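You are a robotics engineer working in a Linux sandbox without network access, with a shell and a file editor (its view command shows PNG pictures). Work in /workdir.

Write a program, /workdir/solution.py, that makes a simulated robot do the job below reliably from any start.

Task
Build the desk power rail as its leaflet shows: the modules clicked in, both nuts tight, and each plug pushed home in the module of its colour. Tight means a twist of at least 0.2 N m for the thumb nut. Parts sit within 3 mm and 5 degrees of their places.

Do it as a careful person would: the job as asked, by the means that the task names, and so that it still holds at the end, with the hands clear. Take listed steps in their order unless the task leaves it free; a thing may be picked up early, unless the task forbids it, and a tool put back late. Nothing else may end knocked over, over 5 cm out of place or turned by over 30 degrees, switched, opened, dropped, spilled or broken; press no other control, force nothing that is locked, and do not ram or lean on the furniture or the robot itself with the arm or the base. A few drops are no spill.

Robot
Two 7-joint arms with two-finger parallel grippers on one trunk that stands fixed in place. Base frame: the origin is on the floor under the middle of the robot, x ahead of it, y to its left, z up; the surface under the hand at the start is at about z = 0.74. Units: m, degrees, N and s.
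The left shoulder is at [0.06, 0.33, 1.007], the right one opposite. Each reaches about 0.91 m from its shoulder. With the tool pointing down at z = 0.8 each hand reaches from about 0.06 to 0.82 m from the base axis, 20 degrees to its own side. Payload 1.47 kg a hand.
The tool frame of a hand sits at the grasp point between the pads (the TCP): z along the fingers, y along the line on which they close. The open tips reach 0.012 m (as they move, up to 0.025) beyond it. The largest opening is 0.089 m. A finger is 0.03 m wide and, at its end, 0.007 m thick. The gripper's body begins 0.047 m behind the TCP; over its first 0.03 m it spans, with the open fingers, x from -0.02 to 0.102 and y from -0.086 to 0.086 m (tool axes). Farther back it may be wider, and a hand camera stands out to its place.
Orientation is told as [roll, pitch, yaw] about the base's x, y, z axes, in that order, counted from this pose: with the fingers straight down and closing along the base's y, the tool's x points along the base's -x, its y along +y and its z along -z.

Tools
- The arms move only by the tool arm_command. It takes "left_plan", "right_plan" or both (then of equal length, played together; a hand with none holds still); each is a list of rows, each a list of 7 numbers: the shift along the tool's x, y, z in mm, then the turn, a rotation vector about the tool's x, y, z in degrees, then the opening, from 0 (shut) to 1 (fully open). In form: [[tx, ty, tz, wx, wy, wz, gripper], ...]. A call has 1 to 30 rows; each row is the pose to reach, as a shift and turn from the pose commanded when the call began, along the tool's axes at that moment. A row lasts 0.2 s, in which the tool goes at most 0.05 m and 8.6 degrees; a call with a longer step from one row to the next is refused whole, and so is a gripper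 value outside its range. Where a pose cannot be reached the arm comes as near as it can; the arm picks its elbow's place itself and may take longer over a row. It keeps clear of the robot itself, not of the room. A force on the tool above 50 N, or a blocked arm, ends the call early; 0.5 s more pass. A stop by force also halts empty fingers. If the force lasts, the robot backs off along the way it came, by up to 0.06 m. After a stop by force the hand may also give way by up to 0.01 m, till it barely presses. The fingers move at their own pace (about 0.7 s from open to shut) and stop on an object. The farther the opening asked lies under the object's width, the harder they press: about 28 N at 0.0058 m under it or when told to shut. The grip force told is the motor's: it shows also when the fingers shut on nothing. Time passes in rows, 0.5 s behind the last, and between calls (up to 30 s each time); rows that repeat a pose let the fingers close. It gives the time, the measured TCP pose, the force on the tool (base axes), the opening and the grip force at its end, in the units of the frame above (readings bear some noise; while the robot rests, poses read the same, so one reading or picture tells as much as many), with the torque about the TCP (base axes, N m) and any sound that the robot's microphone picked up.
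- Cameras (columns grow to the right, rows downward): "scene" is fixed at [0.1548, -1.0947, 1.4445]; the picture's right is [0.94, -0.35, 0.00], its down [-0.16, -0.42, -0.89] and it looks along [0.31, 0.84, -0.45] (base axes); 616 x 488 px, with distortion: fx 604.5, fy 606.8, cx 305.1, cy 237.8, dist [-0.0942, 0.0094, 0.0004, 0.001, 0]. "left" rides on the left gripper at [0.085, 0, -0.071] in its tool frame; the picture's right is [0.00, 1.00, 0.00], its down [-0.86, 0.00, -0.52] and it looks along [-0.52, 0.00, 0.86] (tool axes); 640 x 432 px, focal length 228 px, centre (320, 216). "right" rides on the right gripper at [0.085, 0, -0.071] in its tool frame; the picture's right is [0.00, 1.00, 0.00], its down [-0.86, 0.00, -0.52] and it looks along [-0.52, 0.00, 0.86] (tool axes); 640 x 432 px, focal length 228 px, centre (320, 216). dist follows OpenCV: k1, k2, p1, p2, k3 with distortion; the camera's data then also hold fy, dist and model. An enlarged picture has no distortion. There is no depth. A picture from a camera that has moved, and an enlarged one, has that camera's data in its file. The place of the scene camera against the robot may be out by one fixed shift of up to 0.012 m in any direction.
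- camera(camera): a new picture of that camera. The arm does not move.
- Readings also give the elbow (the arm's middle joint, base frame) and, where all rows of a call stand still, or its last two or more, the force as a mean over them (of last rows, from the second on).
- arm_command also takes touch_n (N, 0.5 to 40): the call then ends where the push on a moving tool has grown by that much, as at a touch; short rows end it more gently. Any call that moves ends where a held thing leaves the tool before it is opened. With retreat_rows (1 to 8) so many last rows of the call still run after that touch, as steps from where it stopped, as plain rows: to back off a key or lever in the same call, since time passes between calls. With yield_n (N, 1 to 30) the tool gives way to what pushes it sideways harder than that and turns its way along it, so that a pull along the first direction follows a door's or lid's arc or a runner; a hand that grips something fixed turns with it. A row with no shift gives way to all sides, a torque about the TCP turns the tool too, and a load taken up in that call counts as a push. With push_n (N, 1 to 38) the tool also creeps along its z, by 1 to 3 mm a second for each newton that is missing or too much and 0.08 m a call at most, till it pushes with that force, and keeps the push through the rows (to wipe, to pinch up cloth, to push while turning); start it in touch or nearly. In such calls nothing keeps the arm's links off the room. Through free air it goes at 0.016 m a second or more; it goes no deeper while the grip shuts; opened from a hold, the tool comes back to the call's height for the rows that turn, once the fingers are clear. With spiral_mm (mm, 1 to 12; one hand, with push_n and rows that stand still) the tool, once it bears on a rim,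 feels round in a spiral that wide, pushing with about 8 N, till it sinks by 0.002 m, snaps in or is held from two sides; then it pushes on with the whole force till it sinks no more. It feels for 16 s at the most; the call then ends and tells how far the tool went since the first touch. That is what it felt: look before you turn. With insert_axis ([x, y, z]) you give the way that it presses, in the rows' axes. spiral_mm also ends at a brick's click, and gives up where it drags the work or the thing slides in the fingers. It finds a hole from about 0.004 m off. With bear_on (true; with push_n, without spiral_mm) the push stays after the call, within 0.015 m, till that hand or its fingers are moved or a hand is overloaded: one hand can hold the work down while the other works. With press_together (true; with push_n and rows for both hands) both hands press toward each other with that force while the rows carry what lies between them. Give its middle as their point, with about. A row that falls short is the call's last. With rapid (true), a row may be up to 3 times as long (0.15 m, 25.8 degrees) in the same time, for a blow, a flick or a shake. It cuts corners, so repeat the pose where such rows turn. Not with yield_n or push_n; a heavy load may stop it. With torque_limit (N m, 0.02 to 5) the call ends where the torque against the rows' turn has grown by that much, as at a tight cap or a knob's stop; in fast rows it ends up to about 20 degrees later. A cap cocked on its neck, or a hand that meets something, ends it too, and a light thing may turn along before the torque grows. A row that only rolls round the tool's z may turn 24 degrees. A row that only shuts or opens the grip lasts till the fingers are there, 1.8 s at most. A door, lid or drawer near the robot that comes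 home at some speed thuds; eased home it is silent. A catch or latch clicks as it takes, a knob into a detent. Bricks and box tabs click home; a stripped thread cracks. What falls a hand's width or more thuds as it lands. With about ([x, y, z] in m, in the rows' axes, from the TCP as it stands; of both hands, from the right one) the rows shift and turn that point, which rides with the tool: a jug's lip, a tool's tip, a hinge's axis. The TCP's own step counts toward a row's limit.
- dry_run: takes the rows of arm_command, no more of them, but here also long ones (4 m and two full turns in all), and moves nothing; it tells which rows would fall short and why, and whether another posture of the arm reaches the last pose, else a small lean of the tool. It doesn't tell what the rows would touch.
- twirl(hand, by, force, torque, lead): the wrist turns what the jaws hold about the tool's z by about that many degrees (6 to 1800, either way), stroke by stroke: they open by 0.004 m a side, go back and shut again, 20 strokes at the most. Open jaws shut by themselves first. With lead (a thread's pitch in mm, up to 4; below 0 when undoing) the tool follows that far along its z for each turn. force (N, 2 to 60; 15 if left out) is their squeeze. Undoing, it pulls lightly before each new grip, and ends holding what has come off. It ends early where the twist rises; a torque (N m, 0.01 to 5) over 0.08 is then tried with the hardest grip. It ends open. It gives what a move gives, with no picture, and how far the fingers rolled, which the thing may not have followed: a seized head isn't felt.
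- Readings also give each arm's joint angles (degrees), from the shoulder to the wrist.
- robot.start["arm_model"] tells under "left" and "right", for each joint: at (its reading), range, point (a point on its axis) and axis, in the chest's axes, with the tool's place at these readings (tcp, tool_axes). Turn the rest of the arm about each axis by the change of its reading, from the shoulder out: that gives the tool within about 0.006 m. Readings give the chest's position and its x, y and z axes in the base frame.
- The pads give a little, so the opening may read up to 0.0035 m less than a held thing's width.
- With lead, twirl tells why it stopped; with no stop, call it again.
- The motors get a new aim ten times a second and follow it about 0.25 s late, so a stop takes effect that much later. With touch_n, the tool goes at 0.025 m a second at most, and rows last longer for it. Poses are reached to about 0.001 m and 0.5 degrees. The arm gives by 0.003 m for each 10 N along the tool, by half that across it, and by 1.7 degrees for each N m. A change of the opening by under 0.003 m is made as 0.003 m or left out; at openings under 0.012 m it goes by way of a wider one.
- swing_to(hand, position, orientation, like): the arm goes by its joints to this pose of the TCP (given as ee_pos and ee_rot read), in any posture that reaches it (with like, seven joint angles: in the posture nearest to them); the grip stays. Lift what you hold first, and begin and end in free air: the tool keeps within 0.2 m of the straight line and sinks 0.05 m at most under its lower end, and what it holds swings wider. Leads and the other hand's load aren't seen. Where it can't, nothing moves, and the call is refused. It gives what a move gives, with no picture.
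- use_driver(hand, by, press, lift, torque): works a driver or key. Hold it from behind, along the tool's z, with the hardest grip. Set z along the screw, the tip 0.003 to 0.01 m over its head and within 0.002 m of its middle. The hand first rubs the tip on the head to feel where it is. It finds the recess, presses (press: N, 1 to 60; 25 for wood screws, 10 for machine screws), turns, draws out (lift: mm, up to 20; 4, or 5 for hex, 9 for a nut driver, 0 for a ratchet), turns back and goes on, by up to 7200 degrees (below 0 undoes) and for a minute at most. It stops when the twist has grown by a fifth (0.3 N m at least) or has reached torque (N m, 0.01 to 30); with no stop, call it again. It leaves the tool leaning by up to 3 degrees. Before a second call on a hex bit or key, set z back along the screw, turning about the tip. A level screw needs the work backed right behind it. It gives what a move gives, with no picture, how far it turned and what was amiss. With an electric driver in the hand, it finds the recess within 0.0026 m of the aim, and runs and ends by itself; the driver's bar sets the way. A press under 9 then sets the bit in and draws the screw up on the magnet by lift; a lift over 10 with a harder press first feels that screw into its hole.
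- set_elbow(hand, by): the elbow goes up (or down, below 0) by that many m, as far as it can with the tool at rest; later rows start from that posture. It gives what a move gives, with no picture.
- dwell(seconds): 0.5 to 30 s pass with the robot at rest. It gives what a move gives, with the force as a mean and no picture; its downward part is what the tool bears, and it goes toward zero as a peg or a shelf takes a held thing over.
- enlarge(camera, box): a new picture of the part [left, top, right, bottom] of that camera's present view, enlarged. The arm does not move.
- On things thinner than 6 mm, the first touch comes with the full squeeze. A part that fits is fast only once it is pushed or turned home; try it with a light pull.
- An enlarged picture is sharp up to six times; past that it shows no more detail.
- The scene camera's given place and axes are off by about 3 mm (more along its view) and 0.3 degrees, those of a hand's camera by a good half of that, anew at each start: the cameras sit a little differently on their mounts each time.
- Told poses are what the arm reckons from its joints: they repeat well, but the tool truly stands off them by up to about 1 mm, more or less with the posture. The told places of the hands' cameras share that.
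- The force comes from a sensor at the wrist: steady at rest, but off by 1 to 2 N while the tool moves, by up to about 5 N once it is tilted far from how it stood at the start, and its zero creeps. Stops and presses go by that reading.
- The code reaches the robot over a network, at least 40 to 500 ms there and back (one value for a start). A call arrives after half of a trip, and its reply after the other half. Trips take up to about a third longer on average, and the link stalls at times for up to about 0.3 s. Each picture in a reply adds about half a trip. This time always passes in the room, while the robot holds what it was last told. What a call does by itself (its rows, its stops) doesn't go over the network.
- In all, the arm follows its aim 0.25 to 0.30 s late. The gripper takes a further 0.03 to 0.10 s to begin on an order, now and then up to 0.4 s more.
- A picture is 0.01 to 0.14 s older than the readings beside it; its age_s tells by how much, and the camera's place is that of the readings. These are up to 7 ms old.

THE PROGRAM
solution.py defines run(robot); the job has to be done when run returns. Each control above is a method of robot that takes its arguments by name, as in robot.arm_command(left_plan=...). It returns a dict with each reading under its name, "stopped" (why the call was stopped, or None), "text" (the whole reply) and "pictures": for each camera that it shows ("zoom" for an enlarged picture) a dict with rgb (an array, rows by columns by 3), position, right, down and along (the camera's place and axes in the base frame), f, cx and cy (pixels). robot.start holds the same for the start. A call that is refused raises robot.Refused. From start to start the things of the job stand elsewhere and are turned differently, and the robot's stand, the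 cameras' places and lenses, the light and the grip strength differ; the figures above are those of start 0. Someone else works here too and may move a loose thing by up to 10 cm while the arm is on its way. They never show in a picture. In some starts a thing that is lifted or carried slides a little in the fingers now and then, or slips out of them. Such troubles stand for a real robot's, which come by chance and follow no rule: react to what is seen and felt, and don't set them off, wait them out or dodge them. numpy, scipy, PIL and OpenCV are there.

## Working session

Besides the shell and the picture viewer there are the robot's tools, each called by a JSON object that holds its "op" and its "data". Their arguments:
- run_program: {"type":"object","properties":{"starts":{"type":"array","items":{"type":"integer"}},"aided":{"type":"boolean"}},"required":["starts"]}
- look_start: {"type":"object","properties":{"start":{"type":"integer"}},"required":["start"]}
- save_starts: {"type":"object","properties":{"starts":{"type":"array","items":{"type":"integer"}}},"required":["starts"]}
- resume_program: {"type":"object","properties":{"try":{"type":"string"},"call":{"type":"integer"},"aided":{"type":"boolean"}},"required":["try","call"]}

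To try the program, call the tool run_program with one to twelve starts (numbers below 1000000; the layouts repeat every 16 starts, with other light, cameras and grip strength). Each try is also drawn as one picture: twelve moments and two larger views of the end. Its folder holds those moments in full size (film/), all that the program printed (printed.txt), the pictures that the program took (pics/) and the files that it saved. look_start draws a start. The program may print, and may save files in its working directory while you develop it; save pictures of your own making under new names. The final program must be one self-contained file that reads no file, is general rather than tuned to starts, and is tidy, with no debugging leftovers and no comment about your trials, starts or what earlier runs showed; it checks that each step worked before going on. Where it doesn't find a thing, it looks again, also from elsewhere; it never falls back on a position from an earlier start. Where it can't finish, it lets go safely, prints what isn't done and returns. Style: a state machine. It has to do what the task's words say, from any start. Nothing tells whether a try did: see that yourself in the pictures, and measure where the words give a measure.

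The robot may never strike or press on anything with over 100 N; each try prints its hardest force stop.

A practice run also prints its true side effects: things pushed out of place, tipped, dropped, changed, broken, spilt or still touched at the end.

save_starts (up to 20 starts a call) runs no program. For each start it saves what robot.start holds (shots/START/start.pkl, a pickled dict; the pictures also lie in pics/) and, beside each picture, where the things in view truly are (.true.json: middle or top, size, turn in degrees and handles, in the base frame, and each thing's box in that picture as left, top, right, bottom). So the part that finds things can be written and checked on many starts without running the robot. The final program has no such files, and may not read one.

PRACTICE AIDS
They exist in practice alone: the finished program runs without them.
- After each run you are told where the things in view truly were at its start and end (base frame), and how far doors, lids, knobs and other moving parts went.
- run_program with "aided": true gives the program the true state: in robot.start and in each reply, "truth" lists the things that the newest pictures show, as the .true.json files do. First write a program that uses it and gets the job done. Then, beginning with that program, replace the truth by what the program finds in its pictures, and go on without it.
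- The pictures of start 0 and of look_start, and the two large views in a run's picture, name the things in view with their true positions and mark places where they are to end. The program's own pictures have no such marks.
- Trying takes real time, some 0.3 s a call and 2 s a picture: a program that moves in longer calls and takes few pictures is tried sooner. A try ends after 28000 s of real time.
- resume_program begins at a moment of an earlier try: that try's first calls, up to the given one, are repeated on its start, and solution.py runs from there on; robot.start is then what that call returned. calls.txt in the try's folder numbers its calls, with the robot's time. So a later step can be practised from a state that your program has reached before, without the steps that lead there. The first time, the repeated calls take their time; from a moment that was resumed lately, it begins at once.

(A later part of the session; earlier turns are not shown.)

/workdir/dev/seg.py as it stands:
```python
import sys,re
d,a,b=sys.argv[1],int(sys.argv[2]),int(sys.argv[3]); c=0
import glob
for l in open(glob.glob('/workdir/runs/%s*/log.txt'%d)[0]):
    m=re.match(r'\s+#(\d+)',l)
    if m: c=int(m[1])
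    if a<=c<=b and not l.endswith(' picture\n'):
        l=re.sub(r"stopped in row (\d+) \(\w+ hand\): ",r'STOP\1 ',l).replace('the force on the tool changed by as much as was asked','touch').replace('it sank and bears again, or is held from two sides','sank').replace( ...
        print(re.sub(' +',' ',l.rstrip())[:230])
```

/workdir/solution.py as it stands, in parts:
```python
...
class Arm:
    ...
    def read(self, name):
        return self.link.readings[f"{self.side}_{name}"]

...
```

View /workdir/runs/023_start201/film.png

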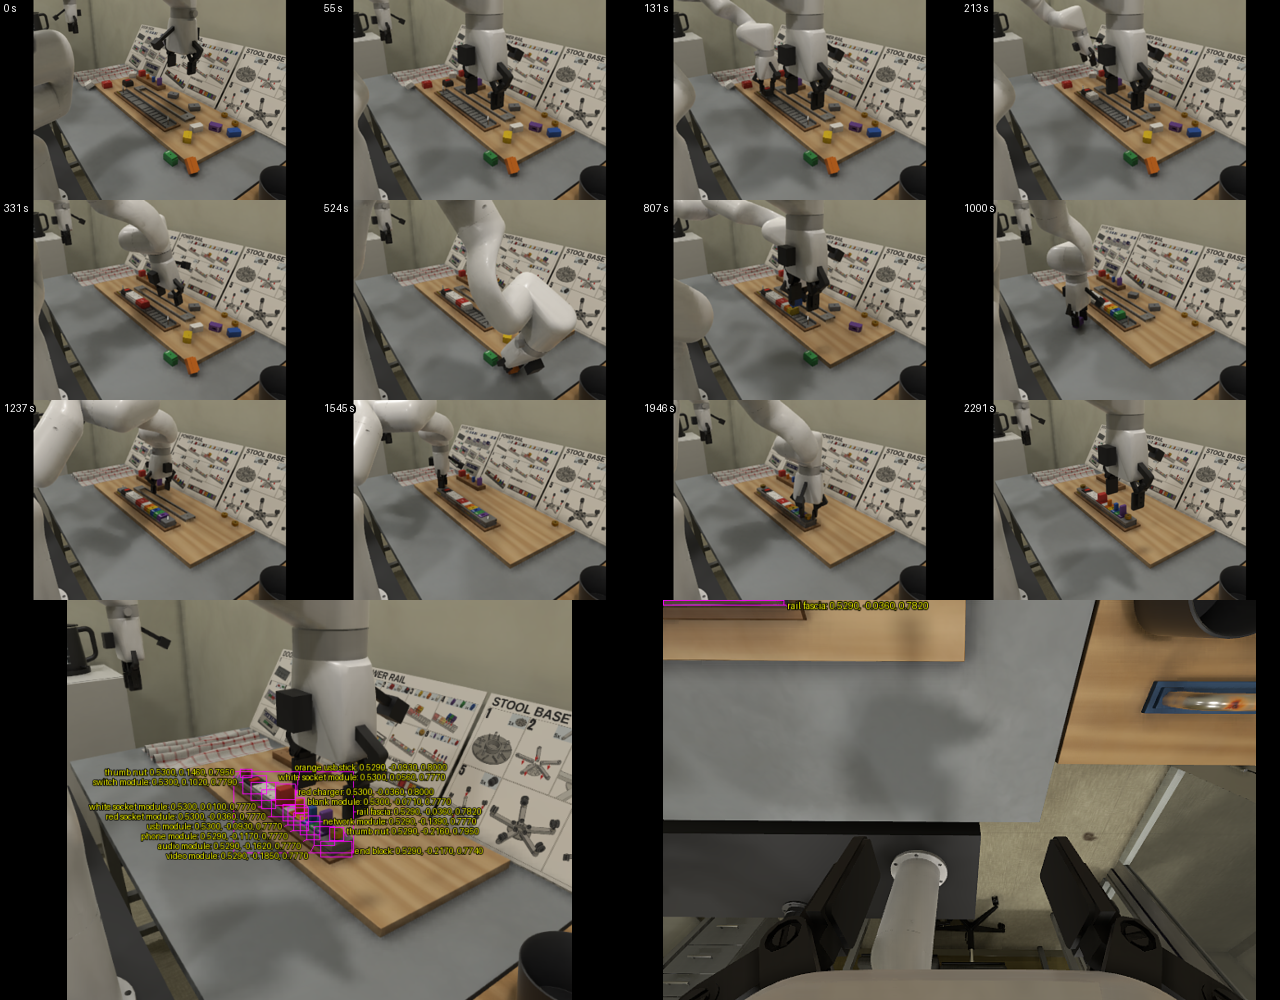

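```bash
cd /workdir && for r in "586 597" "652 664" "722 733" "756 767" "788 799"; do python3 dev/seg.py 023_start201 $r | cut -c1-200; echo; done
```

```text
 #587 t1163 r arm9 [ 562.2 -114.3 870.5] [-0.1,14.9,179.9] F [1.7,-1.0,1.6] gap 88.3 J [4,14,22,121,-21,33,40]
 sight_rail 0.53 off [ 0.1 -0.2 0.4] r[ 0.1 -0. -0. ]
 located [624.9 -34.3 762.1] tilt 1 head -90 False
PLAN fascia call 588 t1163 real 1459
 move fascia right final w52 lean 1>0 goal [529.8 -34.3 776.7] r[ 0. 0. -89.8]
PICK fascia call 588 t1163 real 1460
 #589 t1171 r arm16 [625.2 -34.5 827.9] [0.5,0.2,90.1] F [1.4,-1.0,1.5] gap 66.5 J [21,42,9,81,-7,58,121]
 pose_under_hand 0.82 moved [0.2 0. 0.7]
 #591 t1173 r arm4 [625.1 -34.4 808.7] [0.3,-0.1,90.2] F [1.4,-1.1,1.5] gap 66.5 J [21,43,9,82,-7,56,121]
 #592 t1174 r arm6 {T: 5} [624.9 -34.6 783.2] [0.3,-0.1,90.2] F [1.2,-0.8,1.4] gap 66.5 J [21,45,8,83,-7,53,121]
 #593 t1176 r arm1 [625.1 -34.7 783.6] [0.3,-0.1,90.2] F [1.0,-1.0,1.6] gap 52.0 J [21,45,8,83,-7,53,121]
 #594 t1177 r arm2 [625.4 -34.3 790.9] [0.3,-0.1,90.2] F [1.4,-1.0,0.2] gap 52.0 J [21,45,8,82,-7,54,121]
 #595 t1179 r arm4 [625.2 -34.4 806.2] [0.3,-0.1,90.2] F [1.5,-1.0,1.5] gap 43.7 J [21,43,8,82,-7,56,121] ['STOP4 the held thing left the tool']
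 !!SETBACK PICK fascia the part slipped from the fingers
RECOVER fascia call 595 t1179 real 1474
 #596 t1180 r arm6 [625.1 -33.8 850.7] [0.3,-0.1,90.2] F [1.5,-0.7,1.4] gap 43.7 J [21,40,8,80,-6,61,121]
SURVEY fascia call 596 t1180 real 1475
 #597 t1183 r arm10 [ 590. -41.9 1012.8] [0.0,15.1,90.0] F [1.3,-0.9,1.8] gap 43.7 J [31,36,4,59,-15,94,125]

 #653 t1288 r arm9 [ 691.7 -372.7 874.7] [-0.1,14.8,-179.9] F [1.4,-1.3,1.8] gap 88.3 J [-23,29,22,101,-15,38,5]
 examine first thumb nut 0.64 [ 755.5 -292.2 765.4] tilt 0
 examine second thumb nut 0.68 [ 737.4 -359.2 765.3] tilt 0
 located [ 755.5 -292.2 765.4] tilt 0 head -0 False
PLAN first thumb nut call 654 t1288 real 1576
 move first thumb nut right final w25 lean 0>0 goal [529.2 146.4 787.7] r[ 0. 0. -89.8]
PICK first thumb nut call 654 t1288 real 1584
 #655 t1300 r arm19 [ 755.5 -292.9 835.3] [-0.3,-0.1,-90.4] F [1.4,-1.3,1.8] gap 38.9 J [-12,61,33,52,-30,74,-75]
 pose_under_hand 0.65 moved [-0.1 -0.9 0.1]
 #657 t1302 r arm4 [ 755.7 -293.3 814.8] [-0.3,-0.1,-90.4] F [1.3,-1.1,1.4] gap 38.9 J [-12,62,33,54,-30,72,-75]
 #658 t1304 r arm6 {T: 5} [ 755.7 -293.4 790.9] [-0.3,-0.1,-90.4] F [1.3,-1.3,1.7] gap 38.9 J [-12,63,32,54,-30,69,-75]
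 #659 t1305 r arm1 [ 755.7 -293.3 791. ] [-0.3,-0.1,-90.4] F [1.2,-1.2,1.8] gap 25.6 J [-12,63,32,54,-30,69,-75]
 #660 t1306 r arm2 [ 755.6 -293.4 797.4] [-0.3,-0.1,-90.4] F [1.4,-1.3,1.2] gap 25.6 J [-12,63,32,54,-30,70,-75]
 #661 t1307 r arm4 [ 755.8 -293.3 813. ] [-0.3,-0.1,-90.4] F [1.3,-1.5,1.1] gap 25.6 J [-12,62,32,54,-30,72,-75]
ALIGN first thumb nut call 661 t1307 real 1599
 #662 t1311 r arm24 [632.9 -56.2 834.3] [0.2,0.0,-138.4] F [1.2,-1.3,1.7] gap 16.8 J [4,44,29,82,-23,60,-3] ['STOP14 the held thing left the tool']
 !!SETBACK ALIGN first thumb nut the part slipped from the fingers
RECOVER first thumb nut call 662 t1311 real 1602
 #663 t1313 r arm6 [632.5 -56. 879.9] [0.2,0.1,-138.3] F [1.3,-1.3,1.5] gap 16.8 J [4,40,30,79,-21,66,-4]
SURVEY first thumb nut call 663 t1313 real 1603
 #664 t1318 r arm22 [ 590.3 -41.4 1012.2] [0.0,15.2,89.9] F [1.0,-1.3,2.2] gap 16.8 J [31,36,4,59,-15,94,125]

 #722 t1570 r arm9 [ 673.8 -279.4 874.2] [0.1,14.8,179.8] F [1.8,-1.8,1.7] gap 88.3 J [36,28,-34,105,23,38,-10]
 examine second thumb nut 0.66 [ 737.5 -359.1 765. ] tilt 0
 located [ 737.5 -359.1 765. ] tilt 0 head -0 False
PLAN second thumb nut call 723 t1570 real 1956
 move second thumb nut right final w25 lean 0>0 goal [ 530.2 -216. 787.7] r[ 0. -0. 120.2]
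PICK second thumb nut call 723 t1570 real 1963
 #724 t1580 r arm9 [ 737.2 -359.8 835.2] [0.0,-0.1,-150.3] F [1.5,-1.5,1.9] gap 39.6 J [12,53,-25,64,21,68,-42]
 pose_under_hand 0.66 moved [-0.3 -0.2 0.1]
 #726 t1582 r arm4 [ 736.9 -359.7 814.4] [0.0,-0.1,-150.4] F [1.7,-1.6,1.7] gap 39.6 J [12,54,-25,65,22,65,-42]
 #727 t1584 r arm6 {T: 5} [ 736.9 -359.3 789.1] [0.0,-0.1,-150.4] F [1.4,-1.4,1.6] gap 39.6 J [12,56,-24,66,22,62,-42]
 #728 t1586 r arm1 [ 736.9 -359.3 789.4] [0.0,-0.1,-150.4] F [1.5,-1.4,1.9] gap 26.0 J [12,56,-24,66,22,62,-42]
 #729 t1586 r arm2 [ 737.4 -360.2 796.1] [0.0,-0.1,-150.4] F [1.8,-1.3,1.1] gap 26.0 J [12,56,-24,65,22,63,-42]
 #730 t1588 r arm4 [ 737.4 -360.2 811.5] [0.0,-0.1,-150.4] F [1.8,-1.3,1.4] gap 24.8 J [12,54,-24,65,21,65,-42]
ALIGN second thumb nut call 730 t1588 real 1978
 #731 t1589 r arm18 [ 736.4 -360. 811.3] [0.0,-0.1,-150.0] F [1.7,-1.4,1.5] gap 15.1 J [12,54,-24,65,21,65,-42] ['STOP1 the held thing left the tool']
 !!SETBACK ALIGN second thumb nut the part slipped from the fingers
RECOVER second thumb nut call 731 t1589 real 1978
 #732 t1590 r arm6 [ 736.1 -360.1 857. ] [0.0,-0.1,-150.0] F [1.7,-1.6,1.6] gap 18.0 J [11,51,-24,63,20,70,-42]
SURVEY second thumb nut call 732 t1590 real 1980
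 #733 t1595 r arm21 [ 589.7 -41.7 1012.4] [-0.2,15.0,89.9] F [1.6,-1.6,1.7] gap 18.0 J [61,44,-50,60,18,94,109]

 #757 t1642 r arm9 [ 674.4 -280.2 874.3] [0.0,14.8,-179.9] F [1.8,-1.8,1.6] gap 88.8 J [2,24,3,106,-4,36,8]
 examine second thumb nut 0.59 [ 737.9 -359.8 765.2] tilt 0
 located [ 737.9 -359.8 765.2] tilt 0 head -0 False
PLAN second thumb nut call 758 t1642 real 2017
 move second thumb nut right final w25 lean 0>0 goal [ 530.2 -216. 787.7] r[ 0. -0. 120.2]
PICK second thumb nut call 758 t1642 real 2023
 #759 t1652 r arm13 [ 737.6 -360.3 835.1] [0.0,0.1,119.8] F [1.7,-1.5,1.5] gap 38.9 J [2,50,-8,64,7,66,54]
 pose_under_hand 0.65 moved [0. 0.2 0.1]
 #761 t1654 r arm4 [ 738. -360. 815.3] [0.0,0.1,119.9] F [1.4,-1.8,1.6] gap 38.9 J [2,52,-8,65,7,63,54]
 #762 t1656 r arm6 {T: 5} [ 738.3 -359.3 789.9] [0.0,0.1,119.9] F [1.7,-1.4,1.5] gap 38.9 J [2,54,-8,66,7,60,54]
 #763 t1658 r arm1 [ 738.3 -359.4 790.1] [0.0,0.1,119.9] F [1.8,-1.7,1.8] gap 25.2 J [2,54,-8,66,7,60,54]
 #764 t1659 r arm2 [ 738.1 -359.3 797.5] [0.0,0.1,119.9] F [1.6,-1.5,0.9] gap 25.2 J [2,53,-8,66,7,61,54]
 #765 t1660 r arm4 [ 738. -359.4 812.5] [-0.1,0.2,119.9] F [1.8,-1.9,1.5] gap 17.3 J [2,52,-8,66,7,63,54] ['STOP4 the held thing left the tool']
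 !!SETBACK PICK second thumb nut the part slipped from the fingers
RECOVER second thumb nut call 765 t1660 real 2038
 #766 t1662 r arm6 [ 738.1 -359.1 857.7] [-0.2,0.2,119.9] F [1.9,-2.1,1.4] gap 17.3 J [2,49,-8,63,7,68,55]
SURVEY second thumb nut call 766 t1662 real 2040
 #767 t1666 r arm15 [ 583. -45.4 1012.8] [-0.3,15.0,89.7] F [1.5,-1.5,1.8] gap 17.3 J [42,33,-13,64,-6,91,121]

 #788 t1703 r arm9 [ 672.7 -283.2 876.3] [0.0,14.9,-180.0] F [1.9,-1.7,1.5] gap 88.3 J [37,28,-36,105,24,38,-11]
 examine second thumb nut 0.68 [ 737.4 -359.6 765.2] tilt 0
 located [ 737.4 -359.6 765.2] tilt 0 head -0 False
PLAN second thumb nut call 789 t1703 real 2068
 move second thumb nut right final w25 lean 0>0 goal [ 530.2 -216. 787.7] r[ 0. -0. 120.2]
PICK second thumb nut call 789 t1703 real 2075
 #790 t1714 r arm13 [ 738. -359.5 835.4] [-0.1,0.1,119.9] F [1.9,-1.5,1.6] gap 39.6 J [19,56,-39,63,34,71,43]
 pose_under_hand 0.75 moved [-0.2 0.2 0.1]
 #792 t1716 r arm4 [ 737.2 -359.2 814.5] [0.0,0.0,119.9] F [1.6,-1.8,1.7] gap 39.6 J [19,58,-38,64,34,68,42]
 #793 t1718 r arm6 {T: 5} [ 737.4 -359.2 789.5] [0.0,0.0,119.9] F [1.5,-1.4,1.5] gap 39.6 J [19,60,-37,65,35,66,42]
 #794 t1720 r arm1 [ 737.4 -359.3 789.7] [-0.1,0.0,119.9] F [1.9,-1.5,1.9] gap 24.8 J [19,60,-37,65,35,66,42]
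 #795 t1721 r arm2 [ 737.1 -359.3 797.5] [-0.1,0.0,119.9] F [1.7,-1.4,0.9] gap 24.8 J [19,59,-37,65,34,66,42]
 #796 t1722 r arm4 [ 737.3 -359.1 811.7] [-0.1,0.0,119.9] F [1.6,-1.4,0.9] gap 24.8 J [20,58,-39,64,36,68,42]
ALIGN second thumb nut call 796 t1722 real 2091
 #797 t1725 r arm18 [ 627.4 -283.6 832.2] [0.2,-0.2,-176.3] F [1.6,-1.6,1.4] gap 17.3 J [34,32,-34,102,22,53,-13] ['STOP10 the held thing left the tool']
 !!SETBACK ALIGN second thumb nut the part slipped from the fingers
RECOVER second thumb nut call 797 t1725 real 2094
 #798 t1727 r arm6 [ 627.4 -283.2 877.2] [0.2,-0.1,-176.3] F [1.3,-1.5,1.7] gap 17.3 J [35,28,-35,100,19,58,-11]
SURVEY second thumb nut call 798 t1727 real 2095
 #799 t1731 r arm17 [ 596. -35.1 1013. ] [0.0,14.8,90.1] F [1.3,-1.4,1.9] gap 17.3 J [58,46,-49,54,19,96,109]
```

```bash
cd /workdir && python3 dev/build.py final && wc solution.py && cat src/a_geom.py src/b_kin.py && cat > dev/lint.py <<'EOF'
import ast,re,collections
s=open('/workdir/solution.py').read(); t=ast.parse(s)
words=collections.Counter(re.findall(r'[A-Za-z_]\w*',s))
loads=collections.Counter()
for n in ast.walk(t):
    if isinstance(n,ast.Name) and isinstance(n.ctx,ast.Load): loads[n.id]+=1
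    if isinstance(n,ast.Attribute) and isinstance(n.ctx,ast.Load): loads[n.attr]+=1
defs=set()
for n in ast.walk(t):
    if isinstance(n,(ast.FunctionDef,ast.ClassDef)): defs.add(n.name)
    if isinstance(n,ast.Attribute) and isinstance(n.ctx,ast.Store): defs.add(n.attr)
    if isinstance(n,(ast.Import,ast.ImportFrom)): defs|={a.asname or a.name for a in n.names}
for n in t.body:
    if isinstance(n,ast.Assign): defs|={x.id for tt in n.targets for x in ast.walk(tt) if isinstance(x,ast.Name)}
print('unused',sorted(d for d in defs if not loads[d]))
for f in ast.walk(t):
    if isinstance(f,ast.FunctionDef):
        st={x.id for x in ast.walk(f) if isinstance(x,ast.Name) and isinstance(x.ctx,ast.Store)}|{a.arg for a in f.args.args}
        ld={x.id for x in ast.walk(f) if isinstance(x,ast.Name) and isinstance(x.ctx,ast.Load)}
        u=st-ld-{'_','self'}
        if u: print(f.name,u)
L=[len(l) for l in s.split('\n')]; print('lines >120:',sum(x>120 for x in L),'>130:',sum(x>130 for x in L),max(L))
EOF
python3 dev/lint.py
```

```text
  2253  14551 116883 solution.py
import collections
import contextlib
import enum
import functools
import itertools
import operator

import cv2
import numpy as np
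from scipy.optimize import linear_sum_assignment
from scipy.spatial.transform import Rotation

MM = 0.001
X, Y, Z = np.eye(3)
HANDS = ("left", "right")
FINGERS_DOWN = np.diag([-1.0, 1.0, -1.0])
HALF_TURN = np.diag([-1.0, -1.0, 1.0, 1.0])
first = operator.itemgetter(0)


# ---------------------------------------------------------------- geometry

def unit(v):
    v = np.asarray(v, float)
    return v / np.linalg.norm(v, axis=-1, keepdims=True)


def turn(axis, degrees):
    return Rotation.from_rotvec(unit(axis) * degrees, degrees=True).as_matrix()


def rotvec(R):
    """Rotation vector in degrees."""
    return Rotation.from_matrix(R).as_rotvec(degrees=True)


def angle(a, b):
    """Angle between two directions in degrees."""
    return np.degrees(np.arccos(np.clip(unit(a) @ unit(b), -1, 1)))


def align(a, b):
    """The least rotation that takes direction a to direction b."""
    axis = np.cross(a, b)
    if np.linalg.norm(axis) < 1e-9:
        return np.eye(3) if np.dot(a, b) > 0 else turn(np.cross(a, [0.6, 0.8, 0.01]), 180)
    return turn(axis, angle(a, b))


def pose(p=(0, 0, 0), R=np.eye(3)):
    T = np.eye(4)
    T[:3, :3], T[:3, 3] = R, p
    return T


def inverse(T):
    return pose(-T[:3, :3].T @ T[:3, 3], T[:3, :3].T)


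def apply(T, points):
    return np.asarray(points) @ T[:3, :3].T + T[:3, 3]


def shifted(T, by):
    return pose(T[:3, 3] + by, T[:3, :3])


def apart(A, B):
    """Distance and angle between two poses."""
    return (np.linalg.norm(A[:3, 3] - B[:3, 3]),
            np.linalg.norm(rotvec(A[:3, :3].T @ B[:3, :3])))


def blend(A, B, share):
    """The pose that lies this share of the way from A to B."""
    R = Rotation.from_rotvec(share * rotvec(B[:3, :3] @ A[:3, :3].T), degrees=True).as_matrix()
    return pose(A[:3, 3] + share * (B - A)[:3, 3], R @ A[:3, :3])


def heading(T):
    return np.degrees(np.arctan2(T[1, 0], T[0, 0]))


def hand_down(yaw, lean=0.0):
    """Fingers down, leaning by `lean` so that the camera's side rises."""
    return turn(Z, yaw) @ FINGERS_DOWN @ turn(Y, lean)


def way_out(tool):
    """The direction nearest to straight up in which the fingers slide off a part."""
    return unit(Z - tool[2, 1] * tool[:3, 1])


# -------------------------------------------------------------- kinematics

class Kinematics:
    """One arm's chain, solved for many poses at once (angles in radians)."""

    def __init__(self, model, chest):
        self.q0 = np.radians(model["at"])
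        self.low, self.high = np.radians(model["range"]).T
        self.axes = unit(np.array(model["axis"]) @ chest[:3, :3].T)
        self.points = apply(chest, model["point"])
        self.tool = chest @ pose(model["tcp"], np.array(model["tool_axes"]).T)
        self.shoulder = self.points[0]

    def forward(self, q):
        """Tool rotations and places, and each joint's axis and point."""
        n = len(q)
        R, t = np.tile(np.eye(3), (n, 1, 1)), np.zeros((n, 3))
        axes, points = np.empty((n, 7, 3)), np.empty((n, 7, 3))
        for j, (a, p) in enumerate(zip(self.axes, self.points)):
            axes[:, j], points[:, j] = R @ a, R @ p + t
            K = np.cross(np.eye(3), a)
            d = (q[:, j] - self.q0[j])[:, None, None]
            R = R @ (np.eye(3) + np.sin(d) * K + (1 - np.cos(d)) * (K @ K))
            t = points[:, j] - R @ p
        return R @ self.tool[:3, :3], R @ self.tool[:3, 3] + t, axes, points

    def converge(self, targets, q, rounds, settle=0.3):
        """Damped least squares that draws the elbow upward; gives joints and misses."""
        q = q.copy()
        for _ in range(rounds + 1):
            R, t, axes, points = self.forward(q)
            spin = Rotation.from_matrix(targets[:, :3, :3] @ R.transpose(0, 2, 1)).as_rotvec()
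            miss = np.hstack([targets[:, :3, 3] - t, 0.2 * spin])
            J = np.concatenate([np.cross(axes, t[:, None] - points), 0.2 * axes], axis=2)
            size = np.linalg.norm(miss, axis=1)
            damping = (1e-5 + 0.05 * size ** 2)[:, None, None] * np.eye(6)
            pull = np.zeros_like(q)
            pull[:, 2] = -settle * q[:, 2]
            rest = miss - np.einsum("njk,nj->nk", J, pull)
            step = pull + (J @ np.linalg.solve(J.transpose(0, 2, 1) @ J + damping, rest[..., None]))[..., 0]
            step *= np.minimum(1, 0.5 / (np.abs(step).max(axis=1, keepdims=True) + 1e-9))
            q[:, :6] = np.clip(q + step, self.low, self.high)[:, :6]
            q[:, 6] += step[:, 6]
        return q, size

    def slack(self, q):
        """Least room left to a joint's end (degrees) or to the stretched or folded arm (mm)."""
        ends = np.degrees(np.minimum(q - self.low, self.high - q)).min(axis=1)
        wrist = self.forward(q)[3][:, 4] - self.shoulder
        stretch, fold = 0.648 - np.linalg.norm(wrist, axis=1), np.hypot(*wrist[:, :2].T) - 0.17
        return np.minimum(ends, np.minimum(stretch, fold) / MM)

    def solve(self, targets):
        """An elbow-up posture for each target and its slack (negative: out of reach)."""
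        targets = np.asarray(targets)
        wrist = targets[:, :3, 3] - 0.25 * targets[:, :3, 2] - self.shoulder
        q = np.tile(np.radians([0.0, 10, 0, 80, 0, 70, 0]), (len(targets), 1))
        q[:, 0] = np.arctan2(wrist[:, 1], wrist[:, 0]) * self.axes[0][2]
        R = self.forward(q)[0]
        twist = Rotation.from_matrix(R.transpose(0, 2, 1) @ targets[:, :3, :3]).as_quat()
        q[:, 6] += 2 * np.arctan2(twist[:, 2], twist[:, 3]) * np.sign(self.axes[6] @ self.tool[:3, 2])
        q, miss = self.converge(targets, q, 25)
        q[:, 6] = (q[:, 6] + np.pi) % (2 * np.pi) - np.pi
        return q, np.where(miss < 1 * MM, self.slack(q), -1.0)
unused ['WALL_TOP', '__call__', '__init__', 'at_height', 'choose', 'finish', 'insert', 'locate', 'pick', 'prepare', 'press', 'recover', 'set_down', 'survey', 'tighten', 'verify']
no_screens {'picture'}
top_face {'part'}
lines >120: 35 >130: 4 135
```

```bash
cd /workdir && awk 'length>120{print FILENAME":"FNR": "$0}' src/*.py
```

```text
src/c_arm.py:260:         score, T = max((fit(FINGER_TIPS, T, pictures, WIDE + FINE, (5, 5, 5, 0.15, 0.15, 0.15))[::-1] for T in starts), key=first)
src/d_shape.py:44:     return np.vstack([stroke(np.array([-half, s * y, z]) * MM, np.array([half, s * y, z]) * MM, spacing) for s in (-1, 1)])
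src/d_shape.py:71:         rims = [ring(*d.mean(axis=0)[:2] / MM, z / MM, (d[1, 0] - d[0, 0]) / MM, 24) for d in self.drums for z in d[:, 2]]
src/e_fit.py:35:         offsets = (steps[2:-2] + np.clip(0.5 * (after - before) / (2 * peak - before - after + 1e-6), -0.5, 0.5)) * 2 ** k
src/f_kit.py:42: BLOCK = Shape([box(33.5, 44.5, (2.2, BLOCK_HEIGHT)), box(30, 41, (0, 2.2))], marks=[ring(0, 0, z, 7.6) for z in (0, BLOCK_HEIGHT)])
src/f_kit.py:64:            "yellow": ((0.12, 0.55), (0.18, 0.9), (0.2, 2.4)), "gold": ((-0.01, 0.25), (0.06, 0.55), (0.31, 1.15), (0.33, 2.4)),
src/f_kit.py:102:         Part("audio module", "module", "green", module(22.2, [ring(0, 0, MODULE_HEIGHT, 4, 10)]), 126.5, FLOOR, label="end"),
src/f_kit.py:111:         Part("network tester", "plug", "blue", plug(13.3, 15.4, 29.1, 1.9, box(8, 11.6, (-12, 0))), 103.5, top, stand=-185),
src/f_kit.py:112:         Part("video stick", "plug", "purple", plug(11.5, 25.5, 40.6, 2.7, box(4.5, 14, (-8.5, 0))), 149.5, top, stand=-130),
src/g_sight.py:22:     """How well pixels agree with a colour; white, grey and black are all neutral, and a clipped channel may be brighter."""
src/g_sight.py:122:             at, ahead, hull = (plan.cells(apply(T, p)) for p in (lines[:, :3], lines[:, :3] + lines[:, 3:] * cell, shape.hull))
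src/g_sight.py:179:                    and np.linalg.norm(apply(T, part.shape.middle) - apply(K, part.shape.middle)) < 7 * MM for K in kept):
src/g_sight.py:269:         found += refined(distinct(match(shape, poses, plans, reach, part.colour), part, 5 if flat else 14), 2 if flat else 3)
src/g_sight.py:309:         T, score = fit(part.shape, shifted(part.pose, axes @ [x, y, 0] * MM), [picture], NEAR[2:], leeway, screens, axes)
src/h_bench.py:24:         centres, radii = boxes.mean(axis=1) @ R.transpose(0, 2, 1) + poses[:, None, :3, 3], np.linalg.norm(halves, axis=1)
src/h_bench.py:95:             return fit(assembly, start, pictures, reaches, (along, 2, 1, 0.15, 0.15, 0.5), screens, self.rail[:3, :3])[::-1]
src/h_bench.py:144:         plans = [Plan(p, [*place[:2], np.mean(levels) + 12 * MM], 0.17, 2 * MM, hidden) for p in self.showing(place, pictures)]
src/h_bench.py:183:         score, T = recognise(part, pictures, place, self.levels(place, part), self.screens(place, part), guesses, **options)
src/h_bench.py:198:                     k = next((k for k, other in enumerate(places) if np.linalg.norm(other - middle) < 21 * MM), len(places))
src/h_bench.py:200:                     doubts = sum(looks == part.looks and np.linalg.norm(middle - other) < 20 * MM for looks, other in self.decoys)
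src/h_bench.py:219:         score, T = settle(part, part.pose, self.showing(place, pictures), self.levels(place, part), self.screens(place, part))
src/h_bench.py:238:         found = [fit(part.shape, seat @ start, pictures, NEAR, (2, 2, 3, 4, 4, 2), screens)[::-1] for start in seat_guesses(part)]
src/h_bench.py:240:         genuine = ends_found(T, pictures, screens) > 0.3 if part.kind == "fascia" else painted(part, T, pictures, screens) > 0.4
src/h_bench.py:259:         poses = [pose([*place[:2], level], turn(Z, heading(near) + yaw)) for yaw in np.arange(-45, 46, 1.5) for level in levels]
src/h_bench.py:272:             rough = [fit(FASCIA, T, pictures, WIDE, screens=screens)[::-1] for T in self.fascia_guesses(fascia, pictures, near)]
src/i_plan.py:104:             tips = tools[:, 2, 3] + tip_depth(width) * tools[:, 2, 2] - np.abs(tools[:, 2, 0]) * (PAD_WIDTH / 2 - 2 * MM)
src/i_plan.py:127:                 options += [(cost[i], poses[keep][i], width, seat) for i in best_of_each_turn(tools, cost) if np.isfinite(cost[i])]
src/i_plan.py:178:         costs = np.repeat(onward, 12) + 2 * np.linalg.norm(tools[:, :3, 3] - start[:3, 3], axis=1) + self.vary(len(tools))
src/i_plan.py:179:         costs += 0.1 * (1 - tools[:, :3, 1] @ start[:3, 1]) + np.where(others.clearance(part.shape.solids, goals) > 12 * MM, 0, np.inf)
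src/i_plan.py:200:         totals = np.array([costs + self.strain(arm, part.pose @ poses) + 0.3 * (arm.sign * part.pose[1, 3] < 0) for arm in self.arms])
src/i_plan.py:267:                              load and room.clearance(load.part.shape.solids, across @ inverse(load.hold)).min() < 12 * MM):
src/i_plan.py:270:                         if w or apart(a, b)[0] > 0.5 * MM or apart(a, b)[1] > 0.3 for T in arm.path(b, a, step, w)] or [goal]
src/j_job.py:119:             picture = arm.close_up(middle if also is None else 0.6 * middle + 0.4 * also, 0.06 + 1.6 * part.shape.radius)
src/j_job.py:369:             score, rail = bench.sight_rail(goal[:3, 3], [picture], [(part.shape, load)], 0.01 if part.kind == "fascia" else 2.0)
src/j_job.py:376:             if bench.room(part).clearance(hand_boxes(self.move.width), [bench.rail @ inverse(rail) @ tool])[0] < -0.5 * MM:
```

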